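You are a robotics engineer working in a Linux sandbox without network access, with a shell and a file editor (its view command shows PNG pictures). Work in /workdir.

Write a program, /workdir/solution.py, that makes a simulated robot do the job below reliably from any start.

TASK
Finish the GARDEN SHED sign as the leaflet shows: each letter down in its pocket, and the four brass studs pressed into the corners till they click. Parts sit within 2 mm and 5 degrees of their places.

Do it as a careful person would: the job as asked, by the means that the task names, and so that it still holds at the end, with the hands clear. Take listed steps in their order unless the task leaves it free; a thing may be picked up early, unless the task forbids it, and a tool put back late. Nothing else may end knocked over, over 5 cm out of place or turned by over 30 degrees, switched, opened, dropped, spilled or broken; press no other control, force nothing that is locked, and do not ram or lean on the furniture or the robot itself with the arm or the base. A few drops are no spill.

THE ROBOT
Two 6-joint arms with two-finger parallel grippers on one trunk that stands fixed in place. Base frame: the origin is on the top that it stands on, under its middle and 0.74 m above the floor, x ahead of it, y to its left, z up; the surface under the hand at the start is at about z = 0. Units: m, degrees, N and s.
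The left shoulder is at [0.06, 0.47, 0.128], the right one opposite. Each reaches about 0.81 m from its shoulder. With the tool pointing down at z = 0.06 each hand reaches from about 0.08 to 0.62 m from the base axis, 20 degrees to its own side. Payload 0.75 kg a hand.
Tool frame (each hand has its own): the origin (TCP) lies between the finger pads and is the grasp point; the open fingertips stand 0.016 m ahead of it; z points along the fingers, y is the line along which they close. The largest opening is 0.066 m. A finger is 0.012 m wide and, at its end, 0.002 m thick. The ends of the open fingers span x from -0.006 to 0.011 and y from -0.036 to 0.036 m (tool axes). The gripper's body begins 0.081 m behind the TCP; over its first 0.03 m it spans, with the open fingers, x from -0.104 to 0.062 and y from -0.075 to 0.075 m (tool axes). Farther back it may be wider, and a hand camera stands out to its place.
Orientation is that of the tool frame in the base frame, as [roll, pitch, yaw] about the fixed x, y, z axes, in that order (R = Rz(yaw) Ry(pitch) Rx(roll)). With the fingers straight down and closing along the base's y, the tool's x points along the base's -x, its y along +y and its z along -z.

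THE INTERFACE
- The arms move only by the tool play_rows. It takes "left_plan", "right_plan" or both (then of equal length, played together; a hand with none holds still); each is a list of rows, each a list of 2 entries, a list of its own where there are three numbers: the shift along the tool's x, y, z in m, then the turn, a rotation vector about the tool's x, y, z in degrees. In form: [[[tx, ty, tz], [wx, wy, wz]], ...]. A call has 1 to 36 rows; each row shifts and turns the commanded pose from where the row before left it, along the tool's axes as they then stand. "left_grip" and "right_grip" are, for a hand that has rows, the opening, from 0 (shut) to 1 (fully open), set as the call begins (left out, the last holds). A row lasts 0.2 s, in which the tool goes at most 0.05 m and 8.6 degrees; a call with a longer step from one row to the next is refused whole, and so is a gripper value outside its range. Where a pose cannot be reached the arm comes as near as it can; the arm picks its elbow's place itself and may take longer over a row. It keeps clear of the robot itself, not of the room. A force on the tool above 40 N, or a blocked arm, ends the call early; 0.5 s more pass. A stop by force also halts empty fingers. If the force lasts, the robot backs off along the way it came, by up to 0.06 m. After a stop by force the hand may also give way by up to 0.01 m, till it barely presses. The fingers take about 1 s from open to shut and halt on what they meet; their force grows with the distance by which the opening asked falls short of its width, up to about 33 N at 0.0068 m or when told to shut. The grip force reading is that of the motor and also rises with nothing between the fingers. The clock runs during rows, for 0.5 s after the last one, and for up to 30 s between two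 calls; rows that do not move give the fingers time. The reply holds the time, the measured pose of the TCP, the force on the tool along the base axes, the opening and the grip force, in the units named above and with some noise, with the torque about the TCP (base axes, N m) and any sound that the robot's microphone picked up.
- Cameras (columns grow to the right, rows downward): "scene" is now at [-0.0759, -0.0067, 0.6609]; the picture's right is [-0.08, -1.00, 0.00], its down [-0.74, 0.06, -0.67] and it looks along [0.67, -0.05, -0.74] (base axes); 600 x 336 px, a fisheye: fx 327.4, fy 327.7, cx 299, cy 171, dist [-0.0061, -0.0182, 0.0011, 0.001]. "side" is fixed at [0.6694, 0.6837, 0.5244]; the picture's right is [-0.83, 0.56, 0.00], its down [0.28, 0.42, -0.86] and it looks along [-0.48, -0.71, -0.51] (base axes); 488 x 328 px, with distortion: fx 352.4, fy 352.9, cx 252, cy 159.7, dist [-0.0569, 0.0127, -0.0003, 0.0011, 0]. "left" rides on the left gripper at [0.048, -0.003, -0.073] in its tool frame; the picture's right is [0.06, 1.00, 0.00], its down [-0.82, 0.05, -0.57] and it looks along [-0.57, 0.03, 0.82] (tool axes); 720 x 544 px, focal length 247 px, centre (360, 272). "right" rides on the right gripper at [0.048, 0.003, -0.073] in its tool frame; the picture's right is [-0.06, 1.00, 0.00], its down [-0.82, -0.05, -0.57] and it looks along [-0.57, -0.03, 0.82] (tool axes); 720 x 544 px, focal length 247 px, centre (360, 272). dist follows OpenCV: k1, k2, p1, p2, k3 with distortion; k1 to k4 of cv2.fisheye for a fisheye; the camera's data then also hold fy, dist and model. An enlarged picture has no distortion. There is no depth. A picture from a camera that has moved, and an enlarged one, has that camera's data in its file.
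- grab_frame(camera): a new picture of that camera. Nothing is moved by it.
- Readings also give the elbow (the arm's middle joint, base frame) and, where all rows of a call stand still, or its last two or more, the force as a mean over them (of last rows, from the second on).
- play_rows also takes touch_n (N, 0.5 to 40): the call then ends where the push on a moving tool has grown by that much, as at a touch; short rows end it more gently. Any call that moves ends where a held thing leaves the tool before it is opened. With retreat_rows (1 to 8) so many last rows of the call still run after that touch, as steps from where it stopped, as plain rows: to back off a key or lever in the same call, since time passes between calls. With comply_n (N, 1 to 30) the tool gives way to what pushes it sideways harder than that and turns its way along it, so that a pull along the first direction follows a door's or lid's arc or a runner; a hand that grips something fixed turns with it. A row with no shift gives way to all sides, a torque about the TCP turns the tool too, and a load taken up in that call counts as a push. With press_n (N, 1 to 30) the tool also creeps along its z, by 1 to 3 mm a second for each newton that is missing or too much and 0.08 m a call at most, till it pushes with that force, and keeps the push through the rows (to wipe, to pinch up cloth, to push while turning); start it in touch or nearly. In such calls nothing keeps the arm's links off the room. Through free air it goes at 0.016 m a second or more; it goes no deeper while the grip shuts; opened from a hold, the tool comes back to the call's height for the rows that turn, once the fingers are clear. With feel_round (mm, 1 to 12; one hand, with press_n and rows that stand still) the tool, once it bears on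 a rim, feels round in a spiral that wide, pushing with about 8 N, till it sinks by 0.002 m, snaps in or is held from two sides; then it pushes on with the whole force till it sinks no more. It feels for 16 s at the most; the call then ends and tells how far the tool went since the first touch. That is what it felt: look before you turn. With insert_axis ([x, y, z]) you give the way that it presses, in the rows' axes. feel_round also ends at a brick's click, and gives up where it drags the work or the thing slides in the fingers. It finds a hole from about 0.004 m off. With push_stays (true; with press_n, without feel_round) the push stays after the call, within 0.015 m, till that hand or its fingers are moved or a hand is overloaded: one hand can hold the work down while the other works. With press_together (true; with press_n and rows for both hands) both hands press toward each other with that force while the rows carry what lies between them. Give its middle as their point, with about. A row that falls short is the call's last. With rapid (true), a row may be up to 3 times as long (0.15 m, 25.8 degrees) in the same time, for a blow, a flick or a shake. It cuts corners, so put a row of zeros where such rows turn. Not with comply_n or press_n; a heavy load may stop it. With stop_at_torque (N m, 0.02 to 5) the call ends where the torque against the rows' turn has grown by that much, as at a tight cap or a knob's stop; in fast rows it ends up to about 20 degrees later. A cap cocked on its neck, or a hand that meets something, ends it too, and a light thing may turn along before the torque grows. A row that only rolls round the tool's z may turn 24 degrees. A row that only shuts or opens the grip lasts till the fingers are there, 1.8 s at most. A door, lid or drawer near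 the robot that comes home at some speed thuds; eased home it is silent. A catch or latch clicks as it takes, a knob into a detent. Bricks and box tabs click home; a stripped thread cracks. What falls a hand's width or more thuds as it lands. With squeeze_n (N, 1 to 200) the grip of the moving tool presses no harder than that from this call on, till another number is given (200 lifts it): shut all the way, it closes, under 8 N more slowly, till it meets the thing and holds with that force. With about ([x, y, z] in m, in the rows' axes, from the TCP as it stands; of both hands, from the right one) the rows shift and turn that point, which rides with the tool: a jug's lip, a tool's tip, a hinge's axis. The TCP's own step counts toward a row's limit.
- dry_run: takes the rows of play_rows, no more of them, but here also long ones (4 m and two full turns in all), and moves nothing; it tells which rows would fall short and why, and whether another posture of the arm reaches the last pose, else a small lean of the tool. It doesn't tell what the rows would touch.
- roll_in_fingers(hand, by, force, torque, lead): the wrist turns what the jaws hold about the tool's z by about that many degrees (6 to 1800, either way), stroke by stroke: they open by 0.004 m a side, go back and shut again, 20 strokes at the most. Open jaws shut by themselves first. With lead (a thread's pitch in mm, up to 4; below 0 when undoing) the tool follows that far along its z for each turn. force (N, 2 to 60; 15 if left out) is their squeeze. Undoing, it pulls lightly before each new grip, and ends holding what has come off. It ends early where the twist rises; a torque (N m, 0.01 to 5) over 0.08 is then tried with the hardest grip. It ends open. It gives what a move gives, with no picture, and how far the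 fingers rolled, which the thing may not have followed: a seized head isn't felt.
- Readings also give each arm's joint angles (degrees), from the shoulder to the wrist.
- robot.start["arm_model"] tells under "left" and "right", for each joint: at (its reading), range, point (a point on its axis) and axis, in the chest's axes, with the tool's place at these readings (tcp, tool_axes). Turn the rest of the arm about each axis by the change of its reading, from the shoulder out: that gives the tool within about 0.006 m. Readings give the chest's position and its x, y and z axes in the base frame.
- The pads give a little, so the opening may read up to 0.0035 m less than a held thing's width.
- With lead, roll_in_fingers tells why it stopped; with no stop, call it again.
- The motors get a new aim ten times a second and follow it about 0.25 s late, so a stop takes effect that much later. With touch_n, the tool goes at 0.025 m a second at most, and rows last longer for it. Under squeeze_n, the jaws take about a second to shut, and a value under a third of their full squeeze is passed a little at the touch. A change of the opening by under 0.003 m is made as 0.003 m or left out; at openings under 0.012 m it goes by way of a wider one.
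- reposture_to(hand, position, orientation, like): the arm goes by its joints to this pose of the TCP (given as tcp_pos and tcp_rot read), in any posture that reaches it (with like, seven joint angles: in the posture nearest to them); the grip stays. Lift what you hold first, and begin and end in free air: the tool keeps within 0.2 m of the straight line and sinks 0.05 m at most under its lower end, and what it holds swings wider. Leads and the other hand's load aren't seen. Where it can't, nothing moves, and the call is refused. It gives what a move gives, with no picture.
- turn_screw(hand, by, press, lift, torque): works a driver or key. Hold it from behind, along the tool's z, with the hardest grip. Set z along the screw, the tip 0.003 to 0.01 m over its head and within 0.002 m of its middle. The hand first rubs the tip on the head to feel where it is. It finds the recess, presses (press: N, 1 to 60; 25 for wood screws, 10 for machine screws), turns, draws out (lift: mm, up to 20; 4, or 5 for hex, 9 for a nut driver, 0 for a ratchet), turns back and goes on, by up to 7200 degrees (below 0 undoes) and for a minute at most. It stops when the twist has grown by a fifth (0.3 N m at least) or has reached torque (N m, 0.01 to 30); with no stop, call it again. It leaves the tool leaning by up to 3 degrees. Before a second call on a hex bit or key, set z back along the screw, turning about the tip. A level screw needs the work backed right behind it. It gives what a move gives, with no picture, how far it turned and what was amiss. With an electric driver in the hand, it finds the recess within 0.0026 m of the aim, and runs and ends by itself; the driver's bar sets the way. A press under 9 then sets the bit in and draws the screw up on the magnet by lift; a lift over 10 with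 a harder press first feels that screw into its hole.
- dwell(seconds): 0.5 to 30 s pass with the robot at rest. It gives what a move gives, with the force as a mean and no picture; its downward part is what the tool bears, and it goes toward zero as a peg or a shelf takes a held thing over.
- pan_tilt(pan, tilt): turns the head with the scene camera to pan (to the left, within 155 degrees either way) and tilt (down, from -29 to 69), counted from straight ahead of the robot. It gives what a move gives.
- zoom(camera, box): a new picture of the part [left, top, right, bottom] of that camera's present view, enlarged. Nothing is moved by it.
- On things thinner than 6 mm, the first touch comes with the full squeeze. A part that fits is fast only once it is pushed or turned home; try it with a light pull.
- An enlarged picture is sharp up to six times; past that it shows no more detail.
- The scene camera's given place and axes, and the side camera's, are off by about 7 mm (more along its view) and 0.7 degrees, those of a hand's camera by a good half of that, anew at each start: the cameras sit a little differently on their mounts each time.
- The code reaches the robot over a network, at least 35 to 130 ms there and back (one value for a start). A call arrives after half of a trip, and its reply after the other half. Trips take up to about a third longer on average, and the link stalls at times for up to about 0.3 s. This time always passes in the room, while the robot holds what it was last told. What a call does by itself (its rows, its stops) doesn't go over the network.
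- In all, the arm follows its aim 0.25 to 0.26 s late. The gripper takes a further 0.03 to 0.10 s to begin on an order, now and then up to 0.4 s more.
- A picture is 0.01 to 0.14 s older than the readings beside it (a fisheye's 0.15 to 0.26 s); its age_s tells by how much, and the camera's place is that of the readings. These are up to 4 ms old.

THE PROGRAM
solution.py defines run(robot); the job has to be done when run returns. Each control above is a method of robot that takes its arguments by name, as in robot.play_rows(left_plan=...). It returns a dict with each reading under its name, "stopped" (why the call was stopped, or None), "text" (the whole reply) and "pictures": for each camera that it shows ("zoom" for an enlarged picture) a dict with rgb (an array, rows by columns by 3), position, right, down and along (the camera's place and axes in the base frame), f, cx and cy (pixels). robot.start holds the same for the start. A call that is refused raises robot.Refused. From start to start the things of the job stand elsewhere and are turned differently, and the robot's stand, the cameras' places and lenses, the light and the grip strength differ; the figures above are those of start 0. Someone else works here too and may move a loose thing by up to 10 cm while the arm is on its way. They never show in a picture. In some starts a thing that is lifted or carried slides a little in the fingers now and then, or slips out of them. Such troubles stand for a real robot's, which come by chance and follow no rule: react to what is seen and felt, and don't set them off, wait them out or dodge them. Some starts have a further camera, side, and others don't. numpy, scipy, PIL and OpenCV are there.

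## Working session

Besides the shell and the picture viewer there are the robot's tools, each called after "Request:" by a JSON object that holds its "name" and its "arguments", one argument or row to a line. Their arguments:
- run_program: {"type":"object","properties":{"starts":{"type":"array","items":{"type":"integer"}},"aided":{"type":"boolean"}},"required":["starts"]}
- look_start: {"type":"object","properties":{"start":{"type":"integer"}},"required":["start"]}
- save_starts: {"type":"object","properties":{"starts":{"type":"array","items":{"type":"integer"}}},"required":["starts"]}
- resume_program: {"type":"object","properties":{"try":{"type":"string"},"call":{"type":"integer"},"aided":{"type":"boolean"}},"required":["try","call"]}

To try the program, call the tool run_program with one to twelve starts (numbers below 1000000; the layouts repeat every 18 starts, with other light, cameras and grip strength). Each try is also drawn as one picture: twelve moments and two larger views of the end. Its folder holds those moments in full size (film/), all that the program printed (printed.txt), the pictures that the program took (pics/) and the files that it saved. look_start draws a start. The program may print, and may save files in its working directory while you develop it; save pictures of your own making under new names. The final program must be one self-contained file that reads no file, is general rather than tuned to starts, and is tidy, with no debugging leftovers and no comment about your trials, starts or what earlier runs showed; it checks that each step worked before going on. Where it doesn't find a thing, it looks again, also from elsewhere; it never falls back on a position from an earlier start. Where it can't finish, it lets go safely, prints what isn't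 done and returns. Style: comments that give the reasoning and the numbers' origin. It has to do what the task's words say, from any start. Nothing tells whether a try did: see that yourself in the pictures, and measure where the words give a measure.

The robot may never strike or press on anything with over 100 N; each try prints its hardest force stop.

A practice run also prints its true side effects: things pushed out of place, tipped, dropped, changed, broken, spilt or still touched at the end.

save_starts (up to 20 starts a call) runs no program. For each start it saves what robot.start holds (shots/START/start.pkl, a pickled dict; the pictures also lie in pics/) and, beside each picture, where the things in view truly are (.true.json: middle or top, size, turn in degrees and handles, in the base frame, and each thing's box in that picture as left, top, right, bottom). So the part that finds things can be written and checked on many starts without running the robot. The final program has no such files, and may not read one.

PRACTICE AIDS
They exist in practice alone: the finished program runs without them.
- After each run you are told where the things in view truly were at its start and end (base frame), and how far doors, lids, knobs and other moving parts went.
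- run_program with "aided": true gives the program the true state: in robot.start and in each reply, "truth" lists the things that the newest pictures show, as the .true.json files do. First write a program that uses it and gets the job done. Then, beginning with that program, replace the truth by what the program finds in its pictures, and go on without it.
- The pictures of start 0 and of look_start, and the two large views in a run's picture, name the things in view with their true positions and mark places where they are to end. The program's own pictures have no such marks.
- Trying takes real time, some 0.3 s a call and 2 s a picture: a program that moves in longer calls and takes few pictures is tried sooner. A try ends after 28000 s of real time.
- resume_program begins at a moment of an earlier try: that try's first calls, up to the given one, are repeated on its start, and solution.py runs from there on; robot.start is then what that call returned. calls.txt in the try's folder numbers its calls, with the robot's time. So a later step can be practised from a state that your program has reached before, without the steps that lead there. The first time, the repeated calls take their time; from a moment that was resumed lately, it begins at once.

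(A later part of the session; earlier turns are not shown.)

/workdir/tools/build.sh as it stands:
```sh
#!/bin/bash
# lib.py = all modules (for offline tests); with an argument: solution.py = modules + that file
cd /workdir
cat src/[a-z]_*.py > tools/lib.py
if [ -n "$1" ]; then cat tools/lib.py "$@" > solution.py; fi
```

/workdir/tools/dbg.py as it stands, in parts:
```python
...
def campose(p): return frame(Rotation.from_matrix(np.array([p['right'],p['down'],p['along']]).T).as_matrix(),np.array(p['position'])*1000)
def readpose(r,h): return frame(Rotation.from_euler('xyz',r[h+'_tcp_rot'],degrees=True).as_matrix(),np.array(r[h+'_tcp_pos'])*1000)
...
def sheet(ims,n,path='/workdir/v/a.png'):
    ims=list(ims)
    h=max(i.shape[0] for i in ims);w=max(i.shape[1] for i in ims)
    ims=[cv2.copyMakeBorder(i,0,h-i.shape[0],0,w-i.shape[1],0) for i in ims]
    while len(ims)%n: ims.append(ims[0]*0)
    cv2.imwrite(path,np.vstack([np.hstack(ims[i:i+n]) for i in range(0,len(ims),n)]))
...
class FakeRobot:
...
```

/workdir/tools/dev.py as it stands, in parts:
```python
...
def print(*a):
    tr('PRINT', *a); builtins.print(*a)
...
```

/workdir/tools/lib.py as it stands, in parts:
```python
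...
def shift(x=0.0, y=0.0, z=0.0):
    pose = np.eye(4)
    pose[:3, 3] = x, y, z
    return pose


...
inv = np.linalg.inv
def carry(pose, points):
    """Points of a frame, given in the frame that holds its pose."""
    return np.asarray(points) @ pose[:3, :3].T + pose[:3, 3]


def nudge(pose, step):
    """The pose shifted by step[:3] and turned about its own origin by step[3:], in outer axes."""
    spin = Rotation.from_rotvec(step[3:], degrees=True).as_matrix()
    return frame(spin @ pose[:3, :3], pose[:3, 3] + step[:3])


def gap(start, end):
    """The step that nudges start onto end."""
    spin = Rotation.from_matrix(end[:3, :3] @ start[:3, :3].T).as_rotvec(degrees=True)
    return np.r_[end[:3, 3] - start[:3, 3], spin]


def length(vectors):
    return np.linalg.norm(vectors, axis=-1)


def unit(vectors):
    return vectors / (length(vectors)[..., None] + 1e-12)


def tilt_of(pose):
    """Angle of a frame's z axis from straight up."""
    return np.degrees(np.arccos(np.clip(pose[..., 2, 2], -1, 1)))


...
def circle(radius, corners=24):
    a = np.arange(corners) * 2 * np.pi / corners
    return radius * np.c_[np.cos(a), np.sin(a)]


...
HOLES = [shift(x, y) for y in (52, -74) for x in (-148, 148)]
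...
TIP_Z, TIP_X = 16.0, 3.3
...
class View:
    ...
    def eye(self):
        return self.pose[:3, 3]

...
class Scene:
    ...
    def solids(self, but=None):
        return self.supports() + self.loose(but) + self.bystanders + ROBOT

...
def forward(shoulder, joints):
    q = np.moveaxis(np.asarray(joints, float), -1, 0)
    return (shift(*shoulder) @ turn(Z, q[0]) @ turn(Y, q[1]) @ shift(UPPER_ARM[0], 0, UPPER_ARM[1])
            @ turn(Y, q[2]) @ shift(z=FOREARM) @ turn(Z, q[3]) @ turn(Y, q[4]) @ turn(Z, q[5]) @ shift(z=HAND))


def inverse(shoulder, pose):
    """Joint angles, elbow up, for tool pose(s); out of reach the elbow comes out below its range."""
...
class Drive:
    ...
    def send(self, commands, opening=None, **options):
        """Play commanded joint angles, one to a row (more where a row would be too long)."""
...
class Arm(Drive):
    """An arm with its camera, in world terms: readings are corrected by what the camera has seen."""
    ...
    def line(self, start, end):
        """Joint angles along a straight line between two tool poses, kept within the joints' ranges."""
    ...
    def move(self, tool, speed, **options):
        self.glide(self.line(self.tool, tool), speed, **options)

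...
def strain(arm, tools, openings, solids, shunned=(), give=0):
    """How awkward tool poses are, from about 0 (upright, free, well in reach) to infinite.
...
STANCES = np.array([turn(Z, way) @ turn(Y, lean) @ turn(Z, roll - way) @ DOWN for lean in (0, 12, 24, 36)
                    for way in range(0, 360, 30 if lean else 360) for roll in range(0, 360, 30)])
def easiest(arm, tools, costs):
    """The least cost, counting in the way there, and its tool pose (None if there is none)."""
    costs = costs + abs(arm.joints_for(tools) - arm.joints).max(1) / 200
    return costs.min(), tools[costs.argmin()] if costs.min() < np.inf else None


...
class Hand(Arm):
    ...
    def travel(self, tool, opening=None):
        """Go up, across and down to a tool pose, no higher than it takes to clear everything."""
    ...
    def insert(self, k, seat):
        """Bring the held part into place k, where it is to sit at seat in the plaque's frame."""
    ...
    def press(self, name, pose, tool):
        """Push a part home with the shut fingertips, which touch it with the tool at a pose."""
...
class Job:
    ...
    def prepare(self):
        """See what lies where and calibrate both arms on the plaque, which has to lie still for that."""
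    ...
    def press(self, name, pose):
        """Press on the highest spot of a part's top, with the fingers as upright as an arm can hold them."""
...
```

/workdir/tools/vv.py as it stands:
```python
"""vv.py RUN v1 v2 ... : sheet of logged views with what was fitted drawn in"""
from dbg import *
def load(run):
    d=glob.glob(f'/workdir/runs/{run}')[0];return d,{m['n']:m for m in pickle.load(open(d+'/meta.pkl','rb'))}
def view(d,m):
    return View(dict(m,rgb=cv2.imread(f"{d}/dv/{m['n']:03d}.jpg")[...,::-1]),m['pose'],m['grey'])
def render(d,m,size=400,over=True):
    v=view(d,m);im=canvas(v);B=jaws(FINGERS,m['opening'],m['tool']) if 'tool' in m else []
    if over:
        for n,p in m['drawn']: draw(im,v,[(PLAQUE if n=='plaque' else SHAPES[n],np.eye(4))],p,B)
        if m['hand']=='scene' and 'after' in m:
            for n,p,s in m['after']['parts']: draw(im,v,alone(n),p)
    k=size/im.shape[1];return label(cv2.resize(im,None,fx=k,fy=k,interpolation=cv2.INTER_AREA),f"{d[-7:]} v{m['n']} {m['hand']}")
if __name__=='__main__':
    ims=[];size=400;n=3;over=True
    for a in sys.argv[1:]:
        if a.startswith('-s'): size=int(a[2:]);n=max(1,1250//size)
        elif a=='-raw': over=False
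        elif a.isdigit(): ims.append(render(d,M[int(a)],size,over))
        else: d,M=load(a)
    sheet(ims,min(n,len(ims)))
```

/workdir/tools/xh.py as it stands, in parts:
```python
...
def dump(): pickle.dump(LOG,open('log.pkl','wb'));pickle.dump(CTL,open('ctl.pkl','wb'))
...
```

```bash
cd /workdir && python tools/vv.py -s310 013_start56 17 43 013_start62 14 36; python - <<'E'
import sys;sys.path.insert(0,'tools')
from vv import *
for r,n in(('013_start56',17),('013_start62',14)):
    d,M=load(r);m=M[n];print(m['state']['by'][-1][2][:3,3],m['pose'][:3,3],m['hand'],M[n-1]['pose'][:3,3])
E
grep -B3 -A3 'cannot go in' runs/013_start56/trace.txt | cut -c1-170; grep -A42 'INSERT left R' runs/013_start67/trace.txt | grep -E 'INSERT|plaque|move 15' | cut -c1-170
```

```text
[576. -41.   0.] [ 555.57 -302.32  136.22] right [ 511.73 -232.3   141.87]
[576.  30.   0.] [ 563.65 -239.92  139.95] right [ 510.8  -165.6   131.06]
 172    277 v66      plaque [ 0.16  0.08 -0.34  0.11  0.   -0.05] rel [-2.72 -0.4  23.8   0.16  0.59  0.16] F [-4.9  9.2 -2. ]
 174    278 v67      refit R 0.84 n230 [ 0.   -0.01 -0.01 -0.19 -0.04 -0.01]
 175    278 v68      plaque [ 0.2  -0.07  0.29 -0.02 -0.01 -0.  ] rel [-0.54 -0.29 25.71  0.1  -0.02 -0.35] F [ 1.4 -2.5  1.8]
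 175    278 v68  PRINT Trying again: the R cannot go in as it is held now
 181    285 v69  SURVEY [351.7 -99.9 27.0 t0 az0 h5] filled 2 new: stud?[532.0 -260.0 12.0 t0 az0 h0] gone: [] real 344
 181    285 v69  INSERT left R 2 lean 7 q [ -62.   54.   38.   -4.   81. -156.]
 183    292 v70      refit R 0.80 n230 [-0.01  0.1   0.03  0.18  0.09 -0.02]
 147    258 v54  INSERT left R 2 lean 23 q [ -48.   43.   62.  -20.   59. -132.]
 151    268 v56      plaque [-0.31 -0.43 -0.03  0.31  0.18 -0.09] rel [-1.31 -1.68 23.44 -0.48  0.14 -0.07] F [ 2.2 -2.5  1.4]
 154    269 v58      plaque [-0.06  0.19 -0.51 -0.06  0.05  0.01] rel [-1.18  0.71 27.75  0.67  3.2   0.07] F [-6.8  7.6 -1.2]
 157    274 v58        move 15 err [-0.29  0.32  2.77] F [-0.3  3.6  8.8]
 159    274 v60      plaque [-0.34 -0.37  0.22  0.03 -0.04 -0.06] rel [-0.69 -0.15  4.86 -0.68 -0.85 -0.11] F [-0.3  3.6  8.8]
 163    281 v60        move 15 err [ 0.38 -1.65  5.37] F [ 2.  -0.4 12.3]
 165    281 v62      plaque [ 0.11  0.18  0.07  0.01  0.01 -0.06] rel [ 2.07  0.68  7.95  0.37 -0.95 -0.3 ] F [ 2.  -0.4 12.3]
 169    287 v62        move 15 err [-0.11 -1.11  5.43] F [-0.3  2.6  4.7]
 171    287 v64      plaque [-0.09 -0.02  0.12 -0.02  0.01  0.05] rel [-0.19 -0.62  7.45  0.79  0.88 -0.31] F [-0.3  2.6  4.7]
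 175    293 v64        move 15 err [1.09 0.36 5.67] F [-1.5  3.4  5.8]
 177    293 v66      plaque [-0.    0.13 -0.37  0.02 -0.02  0.08] rel [-0.65  1.58  7.96  0.16 -1.29 -0.1 ] F [-1.5  3.4  5.8]
 181    299 v66        move 15 err [ 1.32 -0.91  5.03] F [ 1.   2.7 13.2]
 183    299 v68      plaque [-0.07 -0.13  0.19 -0.05  0.04 -0.07] rel [-0.43  0.22  7.42  0.64  0.17 -0.02] F [ 1.   2.7 13.2]
 187    306 v68        move 15 err [ 1.28 -0.43  5.79] F [-0.1  0.2  4.9]
 189    306 v70      plaque [ 0.12 -0.03  0.09  0.04  0.02 -0.03] rel [ 0.84 -0.57  7.52  0.15 -1.87 -0.06] F [-0.1  0.2  4.9]
 193    312 v70        move 15 err [ 0.44 -0.92  4.31] F [ 1.1  1.7 14. ]
 195    312 v72      plaque [ 0.07 -0.06 -0.23 -0.02 -0.04  0.06] rel [-0.51  0.28  6.8   0.15  1.6   0.04] F [ 1.1  1.7 14. ]
 199    318 v72        move 15 err [ 1.19 -0.44  5.38] F [-2.8  2.8  4.8]
 201    318 v74      plaque [-0.28  0.24  0.1   0.04  0.04 -0.04] rel [-0.44 -0.31  7.49  0.21 -0.77  0.32] F [-2.8  2.8  4.8]
 205    325 v74        move 15 err [ 0.29 -0.69  5.59] F [ 2.5  0.8 13.7]
 207    325 v76      plaque [ 0.11  0.02  0.12 -0.04 -0.03  0.04] rel [ 1.72 -0.58  7.51  0.03 -1.58 -0.09] F [ 2.5  0.8 13.7]
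 215    335 v77  INSERT left R 2 lean 25 q [ -47.   42.   65.  -22.   56. -130.]
 218    342 v79      plaque [-0.5  -0.45 -0.3   0.26  0.22 -0.07] rel [-0.97  0.96 29.63  0.   -2.95 -0.21] F [ 1.7 -0.4  2.3]
 221    347 v79        move 15 err [-0.05 -0.45 -2.22] F [ 0.9  0.8 11.4]
 223    347 v81      plaque [-0.08 -0.15  0.02  0.09  0.02 -0.01] rel [ 0.29  0.04 -0.36 -0.02 -0.13  0.14] F [ 0.9  0.8 11.4]
 224    349 v81        move 15 err [0.08 0.01 1.53] F [ 0.3  1.9 12.7]
 228    353 v83      plaque [-0.06 -0.17 -0.12 -0.21  0.01 -0.05] rel [ 0.24  0.13 -0.26  0.38  0.11  0.04] F [ 6.3 -6.6 -1.2]
 256    402 v89  INSERT right N 5 lean 0 q [  41.   28.   85.    1.   69. -138.]
 259    409 v91      plaque [ 0.3   0.19  0.26  0.04 -0.01  0.02] rel [-0.   -0.72 27.92  0.17  0.09  0.05] F [1.1 2.4 2.1]
 262    414 v91        move 15 err [-0.    0.4   0.71] F [0.8 1.1 3.1]
 264    414 v93      plaque [ 0.06 -0.    0.17  0.02  0.08 -0.05] rel [-0.41  0.    2.61  0.42  0.12  0.03] F [0.8 1.1 3.1]
 265    416 v93        move 15 err [ 0.1  -0.09  1.32] F [ 2.6  1.  11.1]
 269    420 v95      plaque [ 0.24  0.03 -0.07  0.02 -0.04 -0.03] rel [-0.4   0.12 -0.59  0.28  0.52  0.09] F [-0.3 -0.9 -3.7]
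```

View /workdir/v/a.png

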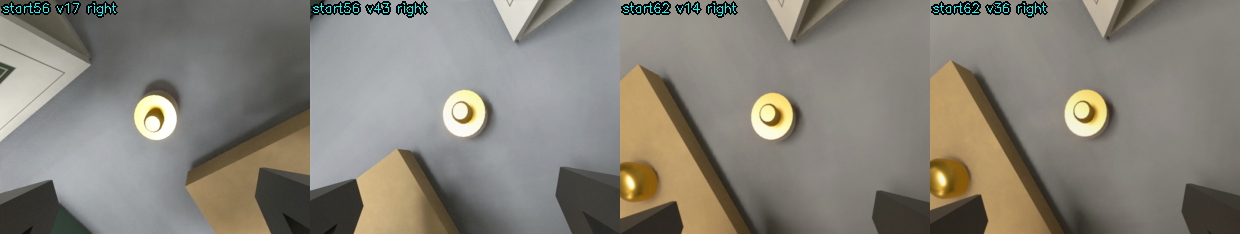

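```bash
cd /workdir && cat > tools/c1.py <<'E'
from dbg import *
import matplotlib;matplotlib.use('Agg');import matplotlib.pyplot as plt
R=[]
for i,f in enumerate(sorted(glob.glob('/workdir/runs/01[23]_*/ctl.pkl'))):
    for c in pickle.load(open(f,'rb')):
        if c['free']: R.append(dict(c,run=i))
pickle.dump(R,open('/tmp/ctl.pkl','wb'))
got=np.array([c['got'] for c in R]);cmd=np.array([c['cmd'] for c in R]);q0=np.array([c['q0'] for c in R]);tg=np.array([c['path'][-1] for c in R])
short=np.array([abs(c['path'][-1]-c['q0']).max()<8 for c in R]);run=np.array([c['run'] for c in R])
d=got-q0;lead=cmd-got
T=forward((0,0,0),got);r=length(T[:,:2,3])
fig,ax=plt.subplots(3,4,figsize=(13,8.5))
for j in range(6):
    a=ax.flat[j];a.scatter(d[short,j],lead[short,j],c=r[short],s=3,cmap='jet');a.set_title(f'lead vs step j{j}');a.set_xlim(-3,3)
    a=ax.flat[6+j];m=short&(abs(d[:,j])>.25);a.scatter(r[m],lead[m,j],c=np.sign(d[m,j]),s=3,cmap='coolwarm');a.set_title(f'lead vs reach j{j}')
plt.tight_layout();plt.savefig('/workdir/v/a.png',dpi=90)
print(len(R),short.sum(),'joint err rms',(tg-got)[short].std(0))
E
python tools/c1.py
```

```text
Traceback (most recent call last):
  File "/workdir/tools/c1.py", line 2, in <module>
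    import matplotlib;matplotlib.use('Agg');import matplotlib.pyplot as plt
    ^^^^^^^^^^^^^^^^^
ModuleNotFoundError: No module named 'matplotlib'
```

View /workdir/v/a.png

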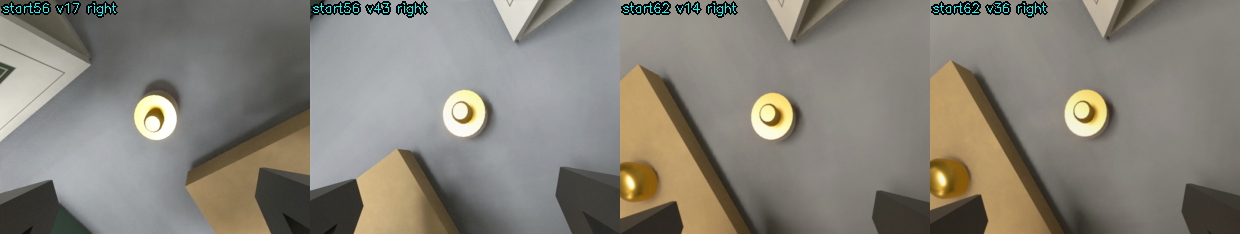

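```bash
cd /workdir && cat >> tools/dbg.py <<'E'
def scatter(x,y,c,title,xl=None,yl=None,size=(310,270)):
    x,y,c=map(np.asarray,(x,y,c));W,H=size;im=np.full((H,W,3),255,np.uint8)
    xl=xl or np.percentile(x,[.2,99.8]);yl=yl or np.percentile(y,[.2,99.8])
    cc=cv2.applyColorMap((30+200*(c-c.min())/(np.ptp(c)+1e-9)).astype(np.uint8)[:,None],cv2.COLORMAP_JET)[:,0]
    U=lambda x:30+(x-xl[0])/(xl[1]-xl[0])*(W-35);V=lambda y:H-15-(y-yl[0])/(yl[1]-yl[0])*(H-32)
    for t in np.linspace(*xl,5): cv2.line(im,(int(U(t)),15),(int(U(t)),H-15),(225,)*3);cv2.putText(im,f'{t:.3g}',(int(U(t))-16,H-3),0,.33,(0,0,0))
    for t in np.linspace(*yl,5): cv2.line(im,(30,int(V(t))),(W,int(V(t))),(225,)*3);cv2.putText(im,f'{t:.2f}',(0,int(V(t))),0,.3,(0,0,0))
    for a,b,k in zip(U(x),V(y),cc): cv2.circle(im,(int(a),int(b)),1,tuple(map(int,k)),-1)
    cv2.putText(im,title,(34,11),0,.4,(0,0,0));return im
E
cat > tools/c1.py <<'E'
from dbg import *
R=[]
for i,f in enumerate(sorted(glob.glob('/workdir/runs/01[23]_*/ctl.pkl'))):
    for c in pickle.load(open(f,'rb')):
        if c['free']: R.append(dict(c,run=i))
pickle.dump(R,open('/tmp/ctl.pkl','wb'))
got=np.array([c['got'] for c in R]);cmd=np.array([c['cmd'] for c in R]);q0=np.array([c['q0'] for c in R]);tg=np.array([c['path'][-1] for c in R])
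short=np.array([abs(c['path'][-1]-c['q0']).max()<8 for c in R]);run=np.array([c['run'] for c in R])
d=got-q0;lead=cmd-got
T=forward((0,0,0),got);r=length(T[:,:2,3])
ims=[scatter(d[short,j],lead[short,j],r[short],f'lead vs step j{j} (reach)',(-3,3)) for j in range(6)]
for j in range(6):
    m=short&(abs(d[:,j])>.25);ims.append(scatter(r[m],lead[m,j],np.sign(d[m,j]),f'lead vs reach j{j} (dir)'))
sheet(ims,4)
print(len(R),short.sum(),'joint err rms',(tg-got)[short].std(0))
E
python tools/c1.py
```

```text
3023 1482 joint err rms [0.1  0.27 0.28 0.17 0.26 0.22]
```

View /workdir/v/a.png

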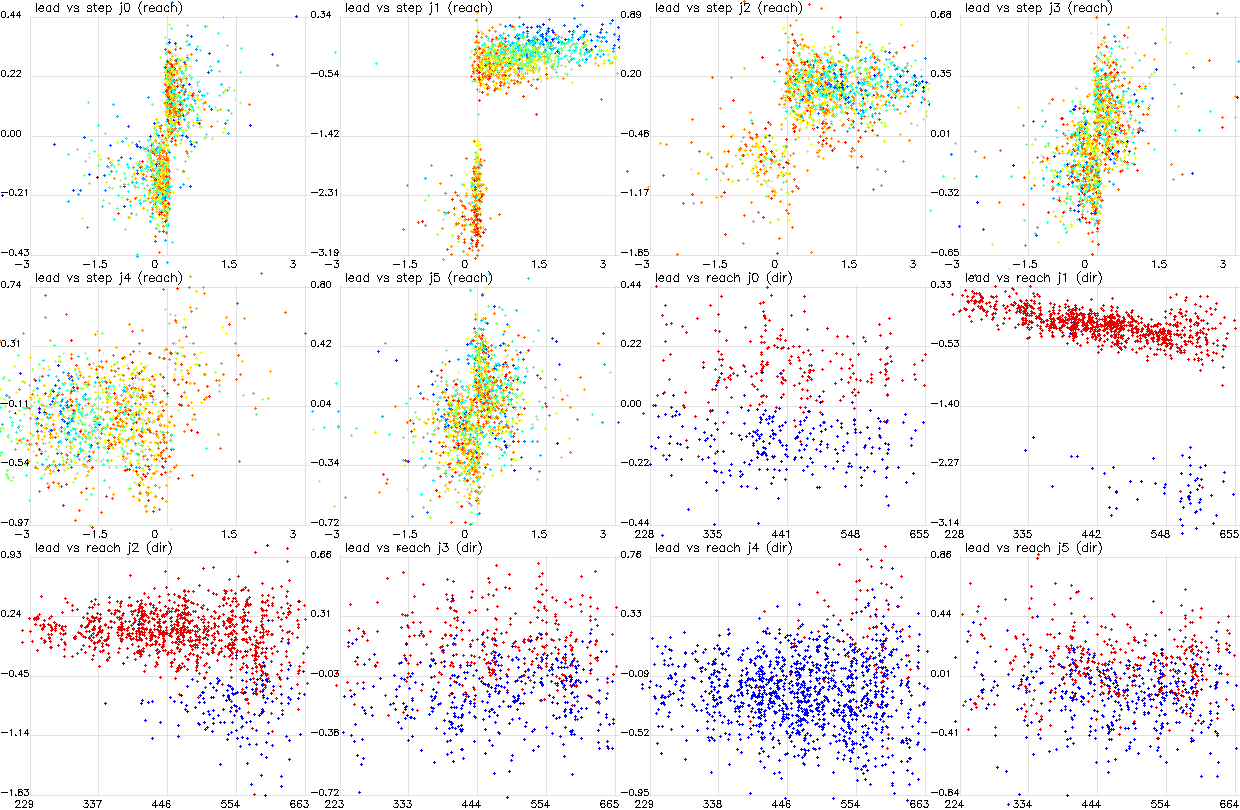

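```bash
cd /workdir && cat > tools/c2.py <<'E'
from vv import *
G=[]
for r in ('013_start54','013_start67','013_start66'):
    d,M=load(r)
    for n in M:
        a,b=M[n],M.get(n+1)
        if b and 'tool' in a and 'tool' in b and length(gap(a['tool'],b['tool']))<2: G.append(gap(a['tool'],b['tool']))
G=np.array(G);print(len(G),'still diff rms',G.std(0),'zero share',(length(G)<1e-6).mean())
R=pickle.load(open('/tmp/ctl.pkl','rb'));S=[c for c in R if abs(c['path'][-1]-c['q0']).max()<8]
E=np.array([gap(forward((0,0,0),c['path'][-1]),forward((0,0,0),c['got'])) for c in S]);print('cart rms',E.std(0),'mad',1.48*np.median(abs(E),0))
J=np.array([c['got']-c['path'][-1] for c in S]);print(np.corrcoef(J.T))
# does the lead of one move tell the next one's?
for j in range(6):
    P=[]
    for a,b in zip(R,R[1:]):
        if np.allclose(a['cmd'],b['c0']) and abs(b['path'][-1]-b['q0']).max()<8:
            da,db=a['got'][j]-a['path'][-3][j] if len(a['path'])>2 else 0,b['got'][j]-b['q0'][j]
            if (a['path'][-1]-a['path'][max(-3,-len(a['path']))])[j]*db>0 and abs(db)>.3: P.append(((a['cmd']-a['got'])[j]*np.sign(db),(b['cmd']-b['got'])[j]*np.sign(db),np.sign(db)))
    P=np.array(P);P=P[P[:,2]==np.sign(P[:,2].mean())];print(j,len(P),'sd',P[:,1].std().round(2),'corr',np.corrcoef(P[:,:2].T)[0,1].round(2))
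E
python tools/c2.py
```

```text
253 still diff rms [0.24 0.22 0.22 0.11 0.16 0.1 ] zero share 0.9051383399209486
cart rms [0.76 0.76 2.31 0.25 0.22 0.17] mad [0.68 0.71 1.36 0.22 0.19 0.16]
[[ 1.   -0.01 -0.02 -0.41  0.03  0.48]
 [-0.01  1.   -0.42 -0.01  0.35 -0.04]
 [-0.02 -0.42  1.    0.01 -0.8   0.02]
 [-0.41 -0.01  0.01  1.   -0.01 -0.59]
 [ 0.03  0.35 -0.8  -0.01  1.   -0.01]
 [ 0.48 -0.04  0.02 -0.59 -0.01  1.  ]]
0 132 sd 0.09 corr 0.19
1 806 sd 0.22 corr 0.5
2 741 sd 0.25 corr 0.43
3 192 sd 0.18 corr 0.31
4 975 sd 0.24 corr 0.35
5 204 sd 0.25 corr 0.13
```

```bash
cd /workdir && cat > tools/c3.py <<'E'
from dbg import *
D=[];E=[]
for p in sorted(glob.glob('/workdir/shots/*/start.pkl')):
    r=pickle.load(open(p,'rb'))
    class Rb: start=r
    for h in('left','right'):
        a=Arm(Rb,h);s=a.side;q=np.delete(r[h+'_joint angles'],2)*np.array([-s,1,1,-s,1,-s])
        D.append(a.joints-q);E.append(gap(forward(a.shoulder,q),a.reading))
D=np.array(D);E=np.array(E);print(D.mean(0),D.std(0));print(E.mean(0),E.std(0));print(E[:6]);print(r['arm_model']['left']['point'],r['chest position'])
E
python tools/c3.py
```

```text
[ 0.01  0.   -0.06 -0.    0.03 -0.01] [0.04 0.06 0.1  0.06 0.06 0.07]
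[ 0.09  0.09  0.3   0.01 -0.05  0.02] [0.3  0.26 0.31 0.05 0.05 0.07]
[[ 0.71 -0.2   0.88 -0.08 -0.13  0.1 ]
 [ 0.26 -0.45  0.01 -0.01  0.   -0.1 ]
 [-0.14  0.26  0.45  0.05 -0.03  0.1 ]
 [ 0.16  0.    0.4   0.03 -0.13 -0.1 ]
 [ 0.22 -0.21  0.15 -0.02 -0.07  0.02]
 [-0.06  0.11  0.31 -0.   -0.1   0.  ]]
[[0.06, 0.47, -0.048], [0.06, 0.47, 0.0], [0.06, 0.47, 0.0], [0.1273, 0.3891, 0.2872], [0.2531, 0.2378, 0.3235], [0.3159, 0.1622, 0.3416], [0.3152, 0.1633, 0.2369]] [0.0, 0.0, 0.128]
```

```bash
cd /workdir && cat > tools/c4.py <<'E'
from dbg import *
C=pickle.load(open('/workdir/runs/013_start67/ctl.pkl','rb'))
k=0
for i,c in enumerate(C):
    if c['h']=='left' and abs(c['got']-[-48,43,62,-20,59,-132]).max()<5 and k<17:
        k+=1;print(i,'F' if c['free'] else '-',len(c['path']),'step',(c['path'][-1]-c['q0']),'lead',c['cmd']-c['got'],'err',c['got']-c['path'][-1])
R=pickle.load(open('/tmp/ctl.pkl','rb'))
S=[c for c in R if abs(c['path'][-1]-c['q0']).max()<8 and (c['path'][-1]-c['q0'])[1]>.5 and (c['path'][-1]-c['q0'])[2]>.5 and (c['path'][-1]-c['q0'])[4]<-.5]
Ld=np.array([c['cmd']-c['got'] for c in S]);print(len(S),Ld.mean(0),Ld.std(0));print(np.corrcoef(Ld.T)[[1,2,4]][:,[1,2,4]])
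E
python tools/c4.py
```

```text
65 F 37 step [ -38.04   20.84  -33.2     5.65   -6.41 -232.35] lead [-0.06 -0.36 -0.65 -0.24  0.23 -0.04] err [-0.12  0.19  0.61  0.06 -0.4   0.24]
66 F 1 step [-0.07 -0.12 -0.81  0.4   0.43 -0.37] lead [-0.19 -0.49 -0.7   0.03  0.   -0.23] err [ 0.07  0.25 -0.18  0.18  0.25 -0.06]
67 F 4 step [ 0.84 -0.43  4.6  -4.27 -5.33  3.81] lead [ 0.04 -2.4   0.09 -0.13 -0.37  0.27] err [ 0.11  0.52 -0.38 -0.12  0.31 -0.19]
68 F 1 step [-0.11 -0.24  0.77 -0.03 -0.93  0.46] lead [-0.2  -2.33 -0.18 -0.21 -0.24  0.01] err [0.02 0.2  0.08 0.02 0.03 0.17]
69 - 4 step [-0.02  0.28  0.53 -0.27 -1.05  0.3 ] lead [-0.19 -0.03 -0.4  -0.18 -0.18 -0.16] err [ 0.   -0.41  0.26 -0.02 -0.05  0.26]
70 - 4 step [ 0.   -0.92 -1.22  0.49  1.99 -0.9 ] lead [-0.19 -2.72 -0.85 -0.12  0.26 -0.23] err [-0.    0.49  0.13  0.27 -0.2  -0.02]
71 F 1 step [-0.44  0.09 -0.41  1.08 -0.18 -0.81] lead [-0.36 -2.38 -0.68  0.13 -0.34 -0.45] err [ 0.18 -0.14 -0.04  0.01  0.12  0.19]
72 F 3 step [-0.17  0.41  0.43 -0.15 -0.74  0.07] lead [-0.22 -0.42  0.05 -0.08 -0.08 -0.03] err [-0.05 -0.01 -0.18 -0.12 -0.21  0.08]
73 - 6 step [ 0.05  0.49  0.8  -0.12 -0.82  0.36] lead [ 0.01 -0.03  0.06  0.37 -0.1  -0.24] err [ 0.05 -0.4  -0.1  -0.51 -0.09  0.25]
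74 - 3 step [ 0.   -0.72 -0.99  0.38  1.61 -0.7 ] lead [-0.   -2.88 -0.73  0.01 -0.   -0.32] err [ 0.06  0.65  0.08  0.15  0.08 -0.05]
75 F 1 step [-0.1  -0.52  0.44  0.42  0.07 -0.54] lead [-0.29 -2.49 -0.62  0.2   0.23 -0.22] err [ 0.04  0.26  0.58 -0.03 -0.15 -0.15]
76 F 2 step [-0.04  0.01 -0.19 -0.11 -0.48  0.41] lead [-0.26 -2.45 -0.81  0.06 -0.13  0.04] err [-0.01 -0.06 -0.01 -0.19 -0.01  0.01]
77 - 5 step [ 0.01  0.53  0.62 -0.05 -1.02  0.42] lead [-0.19 -0.02 -0.22 -0.07 -0.22 -0.21] err [-0.08 -0.48 -0.09  0.03  0.08  0.25]
78 - 3 step [ 0.   -0.74 -1.02  0.38  1.66 -0.69] lead [-0.1  -2.64 -0.99 -0.24  0.24  0.14] err [-0.09  0.28  0.17  0.47 -0.08 -0.44]
79 F 1 step [ 0.58  0.04  0.63 -2.12 -0.93  1.46] lead [ 0.21 -2.59 -0.13 -0.6  -0.38  0.48] err [-0.16 -0.01 -0.18  0.56  0.24 -0.44]
80 F 2 step [ 0.16  0.29  0.56 -0.72 -0.86  0.72] lead [ 0.04 -0.19 -0.6   0.1   0.21 -0.38] err [ 0.09 -0.31  0.38 -0.42 -0.47  0.64]
81 - 6 step [-0.09  0.8   0.21  0.15 -0.54 -0.16] lead [-0.28  0.27 -0.45 -0.08 -0.04 -0.1 ] err [ 0.03 -0.61  0.06  0.28  0.01 -0.25]
582 [-0.   -0.18  0.09 -0.   -0.22 -0.  ] [0.18 0.2  0.22 0.24 0.23 0.28]
[[ 1.   -0.48  0.45]
 [-0.48  1.   -0.76]
 [ 0.45 -0.76  1.  ]]
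```

```bash
cd /workdir && cat > tools/c5.py <<'E'
from dbg import *
D=[];E=[]
for f in glob.glob('/workdir/runs/013_*/ctl.pkl'):
    C=pickle.load(open(f,'rb'))
    for a,b in zip(C,C[1:]):
        if a['h']==b['h'] and np.allclose(a['cmd'],b['c0']) and a['free'] and a['held']==b['held'] and abs(a['got']-b['q0']).max()>0:
            D.append(b['q0']-a['got']);E.append(gap(forward((0,0,0),a['got']),forward((0,0,0),b['q0'])))
D=np.array(D);E=np.array(E);print(len(D),1.48*np.median(abs(D),0),1.48*np.median(abs(E),0),E.mean(0));print(np.corrcoef(D.T).round(1)[[2,3]])
E
python tools/c5.py; grep -n "def rowsx\|joint angles" -r tools/*.py | head -3
```

```text
1 [0.03 0.44 0.13 0.05 0.16 0.05] [0.   0.3  2.52 0.45 0.12 0.01] [-0.   -0.2  -1.7  -0.31  0.08  0.  ]
[[nan nan nan nan nan nan]
 [nan nan nan nan nan nan]]
tools/c3.py:7:        a=Arm(Rb,h);s=a.side;q=np.delete(r[h+'_joint angles'],2)*np.array([-s,1,1,-s,1,-s])
tools/lib.py:948:        """Play commanded joint angles, one to a row (more where a row would be too long)."""
tools/lib.py:968:        """Lead the readings along a path of joint angles; in free air, learn the leads anew."""
numpy/lib/_function_base_impl.py:3057: RuntimeWarning: Degrees of freedom <= 0 for slice
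  c = cov(x, y, rowvar, dtype=dtype)
numpy/lib/_function_base_impl.py:2914: RuntimeWarning: divide by zero encountered in divide
  c *= np.true_divide(1, fact)
numpy/lib/_function_base_impl.py:2914: RuntimeWarning: invalid value encountered in multiply
  c *= np.true_divide(1, fact)
```

```bash
cd /workdir && cat > tools/c6.py <<'E'
from dbg import *
import json
E=[];LD=[]
for d in sorted(glob.glob('/workdir/runs/013_*'))[:8]:
  C=pickle.load(open(d+'/ctl.pkl','rb'))
  for h,s in(('left',1),('right',-1)):
    sh=np.array([60,470*s,128.]);c=[x for x in C if x['h']==h];T=forward(sh,np.array([x['got'] for x in c]))
    P=[campose(json.load(open(f))) for f in sorted(glob.glob(d+f'/pics/*_{h}.json'))][1:]
    m0=inv(readpose(FakeRobot.start,h))@campose(FakeRobot.start['pictures'][h]);G=[];I=[]
    for p in P:
        t=p@inv(m0);i=(length(T[:,:3,3]-t[:3,3])+100*length((T[:,:3,:3]-t[:3,:3]).reshape(-1,9))).argmin();G.append(gap(np.eye(4),inv(T[i])@t));I.append(i)
    G=np.array(G);off=np.median(G,0);E+=list(G-off)
    for p,i in zip(P,I):
        x=c[i];st=x['path'][-1]-x['path'][max(-3,-len(x['path']))]
        if x['free'] and st[1]>.1 and st[2]>.1 and st[4]<-.1: LD.append(np.r_[x['cmd']-x['got'],x['cmd']-inverse(sh,p@inv(m0)@inv(nudge(np.eye(4),off)))])
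E=np.array(E);print(len(E),'picture pose vs reading',1.48*np.median(abs(E),0));LD=np.array(LD);print(len(LD),LD.std(0).reshape(2,6))
E
python tools/c6.py; ls runs/013_start54/pics | wc -l
```

```text
535 picture pose vs reading [0.19 0.18 0.18 0.05 0.05 0.03]
53 [[0.19 0.44 0.53 0.21 0.34 0.26]
 [0.19 0.43 0.54 0.21 0.36 0.26]]
576
```

```bash
cd /workdir && for s in 55 58 59; do awk '/PRESS/{buf=""} {buf=buf"\n"$0} /pressed False/{print buf}' runs/013_start$s/trace.txt | grep -E 'PRESS|move 2|refit' | cut -c17-110 | awk '/PRESS/{n=0} {n++; if(n<=6||n%4==0) print}' | head -20; done
```

```text
 PRESS left stud lean 12 q [ -46.   46.   52.    2.   72. -107.]
     refit stud 0.96 n50 [ 0.58  0.3   0.72  0.04 -0.02 -0.  ]
       move 25 err [-0.78  0.61 -1.86] F [ 9.  -8.   0.3]
       move 20 err [ 0.16 -0.45  5.03] F [ 3.  -3.  12.5]
       move 20 err [ 0.16 -0.54  8.03] F [ 1.5 -1.2 12.1]
       move 20 err [ 1.32 -1.35 10.69] F [-2.2  2.1 12.5]
       move 20 err [ 2.46 -2.2  16.58] F [-4.4  4.8 11.4]
       move 20 err [ 5.85 -4.58 27.04] F [-0.3  1.9 14.1]
       move 20 err [ 8.55 -5.56 34.56] F [-0.7  1.7 15.4]
 PRESS right stud lean 24 q [ 45.  44.  59.  -6.  57. 106.]
     refit stud 0.94 n58 [ 1.31 -0.99  0.42 -0.07 -0.    0.03]
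       move 25 err [0.5  0.26 0.97] F [1.  0.7 2.3]
       move 20 err [2.14 1.93 5.73] F [ 3.8  3.3 12.8]
       move 20 err [2.8  2.19 8.42] F [-2.7 -3.1 12.5]
       move 20 err [ 1.94  2.08 11.8 ] F [ 3.8  2.3 12.1]
       move 20 err [ 3.71  3.   17.34] F [ 2.9  2.4 16.3]
       move 20 err [ 6.8   6.55 25.54] F [ 5.4  5.4 14.2]
       move 20 err [ 7.33  6.95 37.22] F [ 4.8  1.6 17.8]
 PRESS left stud lean 12 q [-46.  46.  53.  -5.  69. -73.]
     refit stud 0.92 n29 [ 0.83  0.26 -0.6   0.23  0.07  0.01]
       move 25 err [ 0.4 -0.1 -0.6] F [-5.4  4.5  3.3]
       move 20 err [ 1.38 -1.32  5.86] F [ 2.6 -3.3 14.2]
       move 20 err [ 1.37 -1.43  8.76] F [-5.3  6.1 10.3]
       move 20 err [ 1.73 -2.05 11.71] F [-4.6  4.6 12.8]
       move 20 err [ 2.8  -3.07 17.27] F [-1.7  0.3 15.1]
       move 20 err [ 4.96 -5.93 27.91] F [-0.1 -1.  15.5]
       move 20 err [ 6.17 -8.99 34.63] F [ 6.1 -6.7 18.3]
 PRESS left stud lean 12 q [-49.  46.  52.   2.  70.  73.]
     refit stud 0.96 n53 [-1.22 -0.85  0.46 -0.01  0.19  0.01]
       move 25 err [-0.46 -0.47 -0.75] F [ 2.6 -2.5  1.7]
       move 20 err [ 0.22 -1.18  5.24] F [ 1.2 -1.5  7.5]
       move 20 err [ 0.59 -1.5   7.91] F [ 2.8 -4.5 14. ]
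       move 20 err [ 1.48 -2.51 10.68] F [-1.5  1.1 11.3]
       move 20 err [ 1.95 -2.93 16.64] F [-6.9  6.9 11.1]
       move 20 err [ 5.68 -5.19 26.74] F [ 5.2 -6.9 18.1]
       move 20 err [ 9.02 -6.43 33.81] F [ 3.6 -1.9 17.3]
 PRESS left stud lean 12 q [-47.  45.  53.  -5.  68. 107.]
     refit stud 0.98 n48 [-1.17 -1.07  0.46  0.02  0.03 -0.  ]
```

```bash
cd /workdir && cat > tools/c7.py <<'E'
from dbg import *
C=pickle.load(open('/workdir/runs/013_start59/ctl.pkl','rb'))
F=lambda q:forward((0,0,0),q)
i0=[i for i,c in enumerate(C) if gap(F(c['path'][-1]),F(c['got']))[2]>30][0]
for c in C[i0-10:i0+6]: print(c['free'],len(c['path']),'lead',c['cmd']-c['got'],'err',gap(F(c['path'][-1]),F(c['got']))[:3],'z',F(c['got'])[2,3].round(1))
E
python tools/c7.py; grep -E 'pressed True' -B3 runs/013_start5[459]/trace.txt | grep 'move 20' | awk -F'err' '{print $2}' | cut -c1-60 | sed -n '1~2p' | head -12
```

```text
False 4 lead [ 0.03  0.08 -0.    0.36 -0.02 -0.36] err [ 1.37 -1.28  5.94] z -69.9
False 5 lead [ 0.09  0.42 -0.11  0.21 -0.    0.29] err [ 1.34 -1.38  8.84] z -70.0
False 5 lead [ 0.06  0.81 -0.34  0.06  0.32  0.01] err [ 1.71 -1.98 11.85] z -70.0
False 6 lead [ 0.02  1.02 -0.09  0.13  0.24 -0.18] err [ 1.38 -1.47 15.06] z -69.8
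False 7 lead [0.04 1.15 0.02 0.36 0.13 0.08] err [ 2.76 -2.97 17.46] z -70.4
False 8 lead [ 0.08  1.3   0.31  0.23  0.18 -0.01] err [ 2.83 -3.07 20.37] z -70.5
False 8 lead [ 0.03  1.58  0.28  0.12 -0.03  0.15] err [ 3.6  -3.87 23.38] z -70.5
False 9 lead [0.06 1.75 0.21 0.39 0.6  0.22] err [ 4.97 -5.57 25.39] z -71.5
False 10 lead [0.11 1.84 0.62 0.25 0.53 0.23] err [ 4.84 -5.77 28.19] z -71.7
False 10 lead [0.13 1.89 0.3  0.23 0.75 0.22] err [ 5.12 -7.27 27.6 ] z -75.3
False 10 lead [0.15 2.08 0.47 0.49 1.   0.04] err [ 5.19 -7.57 30.41] z -75.5
False 11 lead [ 0.16  2.2   0.69  0.42  0.89 -0.11] err [ 5.86 -8.17 32.82] z -76.1
False 12 lead [0.19 2.38 0.73 0.4  0.88 0.08] err [ 6.04 -8.77 35.03] z -76.9
False 7 lead [ 0.13 -2.6  -1.13  0.18  0.46 -0.44] err [-0.54  0.03 -6.32] z -42.1
True 17 lead [ 0.16 -1.17  0.01  0.04  0.53  0.07] err [-0.7  0.4  3.7] z 125.6
True 17 lead [-0.13 -0.58 -0.44  0.09 -0.31  0.24] err [ 1.45 -0.35 -1.1 ] z -48.0
 [0.63 0.27 4.75] F [ 0.3 -1.9 17.5]
 [ 0.16 -1.19  8.04] F [-3.5  3.7 16.5]
 [-0.05 -0.5   7.94] F [ 0.  -0.9 17. ]
 [-0.6   1.16  5.86] F [-4.7 -3.1 16. ]
 [-0.14  0.89  4.76] F [ 0.8 -1.3 16.4]
 [ 8.73 -4.85 30.25] F [ 7.4 -5.9 23.2]
 [1.39 1.94 8.08] F [0.9 1.6 9.5]
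 [0.65 1.22 5.56] F [ 0.4 -0.7 11.4]
 [ 8.81 -5.7  26.17] F [ 0.3  1.  13.7]
 [0.05 0.53 5.26] F [-2.4 -4.1 18.2]
 [ 1.89  3.05 16.14] F [-5.5 -3.7 13.6]
```

```bash
cd /workdir && cat > tools/x5.py <<'E'


import pickle
def run(robot):
    job = Job(robot); job.prepare(); sc = job.scene; L = []
    for hand, k in ((job.hands[0], 0), (job.hands[1], 1)):
        holes = sorted((carry(sc.plaque @ h, [0, 0, 0]) for h in HOLES), key=lambda p: length(p - hand.shoulder))
        pts = [p + 14 * unit(sc.plaque[:3, 3] - p) for p in holes]
        for p in [p for p in pts if length((p - hand.shoulder)[:2]) < 640][-1:] + pts[:1]:
            tools = shift(*p) @ STANCES[abs(STANCES[:, 2, 0]) < 0.01] @ shift(-TIP_X, 0, -TIP_Z)
            c, tool = easiest(hand, tools, strain(hand, shift(z=10) @ tools, 0, sc.solids()) + (180 - tilt_of(tools)) / 24)
            hand.travel(shift(z=20) @ tool, 0); hand.move(shift(z=4) @ tool, 30); hand.move(shift(z=-3) @ tool, 20, free=False)
            c0 = hand.command.copy(); T = forward(hand.shoulder, hand.joints)
            J = np.array([gap(T, forward(hand.shoulder, hand.joints + 0.01 * e)) * 100 for e in np.eye(6)])
            try:
                for F in (0, 3, 6, 9, 12, 15, 18, 21):
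                    d = -J[:, 2] * 57.3 / 1000 * F / np.array([3, 1.8, 2, .5, .6, .5])
                    hand.send([c0 + d * .8, c0 + d, c0 + d, c0 + d, c0 + d])
                    L.append(dict(h=hand.name, F=F, cmd=hand.command, q=hand.joints, f=hand.force, m=np.array(hand.reply[hand.name + '_torque'])))
            except Trouble as e: print(e)
            hand.send([c0]); hand.move(shift(z=40) @ tool, 50, free=False)
    pickle.dump(L, open('press.pkl', 'wb'))
E
tools/build.sh tools/x5.py
```

```text
(no output)
```

Request:
{"name": "run_program", "arguments": {
  "starts": [77],
  "aided": true
}}

```text
start 77: the program ran to its end; ended at 142 s after 80 calls; force stops 4, the hardest at 48 N; side effects: none; picture: runs/014_start77/film.png
truly, at the start (base frame, m): shed plaque middle [0.336, -0.068, 0.014], turned 17.0 degrees; cut g letter middle [0.363, -0.264, 0.026], turned -25.0 degrees; cut a letter middle [0.384, 0.296, 0.026], turned -30.0 degrees; cut r letter middle [0.276, 0.303, 0.026], turned 16.0 degrees; cut d letter middle [0.433, -0.284, 0.026], turned -132.0 degrees; cut e letter middle [0.368, 0.19, 0.026], turned -77.0 degrees; cut n letter middle [0.262, 0.213, 0.026], turned 148.0 degrees; cut s letter middle [0.298, -0.281, 0.026], turned 95.0 degrees; cut h letter middle [0.37, -0.38, 0.026], turned -79.0 degrees; cut e letter middle [0.273, -0.351, 0.026], turned -62.0 degrees; cut d letter middle [0.43, 0.182, 0.026], turned 6.0 degrees; brass corner stud middle [0.48, 0.268, 0.02], turned -91.0 degrees; brass corner stud middle [0.358, 0.09, 0.008], turned -132.0 degrees; brass corner stud middle [0.438, -0.478, 0.008], turned 5.0 degrees; brass corner stud middle [0.48, -0.38, 0.02], turned -90.0 degrees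; letter board middle [0.379, 0.23, 0.009], turned -91.0 degrees
truly, at the end (base frame, m): shed plaque middle [0.336, -0.068, 0.014], turned 17.0 degrees; cut g letter middle [0.363, -0.264, 0.026], turned -25.0 degrees; cut a letter middle [0.384, 0.296, 0.026], turned -30.0 degrees; cut r letter middle [0.276, 0.303, 0.026], turned 16.0 degrees; cut d letter middle [0.433, -0.284, 0.026], turned -132.0 degrees; cut e letter middle [0.368, 0.19, 0.026], turned -77.0 degrees; cut n letter middle [0.262, 0.213, 0.026], turned 148.0 degrees; cut s letter middle [0.298, -0.281, 0.026], turned 95.0 degrees; cut h letter middle [0.37, -0.38, 0.026], turned -79.0 degrees; cut e letter middle [0.273, -0.351, 0.026], turned -62.0 degrees; cut d letter middle [0.43, 0.182, 0.026], turned 6.0 degrees; brass corner stud middle [0.48, 0.268, 0.02], turned -91.0 degrees; brass corner stud middle [0.358, 0.09, 0.008], turned -132.0 degrees; brass corner stud middle [0.438, -0.478, 0.008], turned 5.0 degrees; brass corner stud middle [0.48, -0.38, 0.02], turned -90.0 degrees; spelling board middle [0.38, -0.34, 0.009], turned -90.0 degrees
the left arm was stopped: stopped in row 3 (left hand): the force on the tool passed its limit at 40 N (the readings are from after the stop); the commanded pose is now the measured one
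the left arm was stopped: stopped in row 3 (left hand): the force on the tool passed its limit at 48 N (the readings are from after the stop); the commanded pose is now the measured one
the right arm was stopped: stopped in row 3 (right hand): the force on the tool passed its limit at 42 N (the readings are from after the stop); the commanded pose is now the measured one
the right arm was stopped: stopped in row 3 (right hand): the force on the tool passed its limit at 48 N (the readings are from after the stop); the commanded pose is now the measured one
```

```bash
cd /workdir && tools/build.sh tools/dev.py; cat > tools/c8.py <<'E'
from dbg import *
L=pickle.load(open(glob.glob('/workdir/runs/*start77/press.pkl')[-1],'rb'))
for e in L:
    T=forward((0,0,0),e['q']);J=np.array([gap(T,forward((0,0,0),e['q']+.01*x))*100 for x in np.eye(6)])
    tau=J[:,:3]@e['f']*57.3/1000+J[:,3:]@e['m']
    if e['F']==0: T0=T;print(e['h'],e['q'].round(),'r',length(T[:2,3]).round(),'lean',(180-tilt_of(T)).round())
    print(e['F'],'f',e['f'],'moved',gap(T0,T)[:3].round(1),'lead',(e['cmd']-e['q'])[[0,1,2,3,4]],'tau',-tau[[0,1,2,3,4]])
E
python tools/c8.py
```

```text
left [-47.  46.  55.  -5.  66. -74.] r 598.0 lean 14.0
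0 f [ 1.8 -3.   9.8] moved [0. 0. 0.] lead [-0.26 -0.51  0.68  0.26 -0.53] tau [0.38 5.94 4.   0.39 0.91]
3 f [-0.1 -0.1 13. ] moved [-0.1 -0.  -0.1] lead [-0.25  0.76  0.61  0.37  0.32] tau [0.04 8.02 4.7  0.31 0.87]
6 f [ 2.1 -1.4 18.1] moved [-0.1 -0.1 -0.2] lead [-0.18  1.78  1.07  0.24  0.65] tau [-0.51 11.25  7.04  0.35  1.57]
9 f [ 13.  -13.5  27.6] moved [-0.1 -0.1 -0.3] lead [-0.19  2.94  1.22  0.37  1.27] tau [-0.59 18.03 14.17  0.55  4.95]
12 f [ 11.6 -11.9  30. ] moved [-0.2 -0.2 -0.5] lead [-0.16  3.93  1.71  0.43  1.55] tau [-0.59 19.51 14.68  0.6   4.87]
left [ -75.   43.   59.   -2.   76. -103.] r 548.0 lean 3.0
0 f [ 1.5 -1.8 15.1] moved [0. 0. 0.] lead [-0.16 -0.22  0.51 -0.04 -0.62] tau [-0.57  8.1   4.74 -0.1   0.18]
3 f [ 0.5  0.8 16.7] moved [-0.1  0.1  0. ] lead [-0.16  0.99  0.41  0.03 -0.01] tau [-0.37  9.03  4.8  -0.12 -0.05]
6 f [ 0.5 -5.2 27.3] moved [-0.2  0.2 -0.1] lead [-0.17  2.1   0.45  0.12  0.44] tau [ 0.42 15.12  9.35  0.35  1.02]
9 f [ 0.3 -4.5 33.2] moved [-0.3  0.1 -0.1] lead [-0.17  2.92  1.08  0.18  0.29] tau [ 0.42 18.42 11.05  0.38  1.04]
12 f [-0.3 -3.4 37.7] moved [-0.4  0.2 -0.2] lead [-0.15  3.94  1.32  0.2   0.53] tau [ 0.58 20.92 12.23  0.43  0.98]
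right [ 54.  44.  60. -10.  54. -62.] r 617.0 lean 23.0
0 f [-0.9 -1.   4.4] moved [0. 0. 0.] lead [-0.24  0.17  0.25  1.03 -0.77] tau [-0.01  2.4   1.05  0.08 -0.14]
3 f [-4.1 -4.2 13.7] moved [ 0.5  0.5 -0.2] lead [-0.18  1.15  0.82  1.01 -0.19] tau [-0.4   8.02  3.56  0.24 -0.  ]
6 f [ 5.1  7.3 24. ] moved [ 0.5  0.5 -0.3] lead [-0.18  2.31  1.03  1.22  0.57] tau [-0.33 15.5  10.99  0.73  3.31]
9 f [ 4.3  8.8 32.6] moved [ 0.5  0.5 -0.5] lead [-0.22  3.36  1.48  1.56  1.05] tau [-1.29 20.88 14.32  0.77  4.1 ]
12 f [ 7.  11.7 36.7] moved [ 0.4  0.5 -0.3] lead [-0.23  4.42  2.02  1.72  1.39] tau [-1.1  23.82 16.92  1.02  5.19]
15 f [ 7.  11.4 37.6] moved [ 0.4  0.5 -0.4] lead [-0.23  5.44  2.55  1.88  1.76] tau [-1.06 24.6  17.43  1.18  5.46]
right [ 60.   7. 118.   3.  54. -31.] r 342.0 lean 2.0
0 f [-0.6 -2.2 13.8] moved [0. 0. 0.] lead [ 0.02  0.71 -0.13  0.64 -0.53] tau [ 0.14  4.29  2.31  0.01 -0.67]
3 f [-1.4 -2.2 18.9] moved [ 0.  -0.  -0.1] lead [-0.04  1.3   0.19  0.71 -0.44] tau [-0.06  6.09  3.51 -0.15 -0.65]
6 f [-1.8 -3.4 27.7] moved [ 0.  -0.  -0.1] lead [-0.04  1.87  0.56  0.67 -0.44] tau [-0.    8.9   5.1  -0.12 -0.99]
9 f [-0.3  1.2 34.4] moved [-0.  -0.  -0.2] lead [-0.04  2.43  0.92  0.64 -0.42] tau [-0.38 11.69  8.62 -0.29  0.07]
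12 f [ 0.5  0.5 36.4] moved [-0.  -0.  -0.2] lead [-0.04  3.    1.29  0.6  -0.41] tau [ 0.01 12.48  9.16 -0.14  0.16]
```

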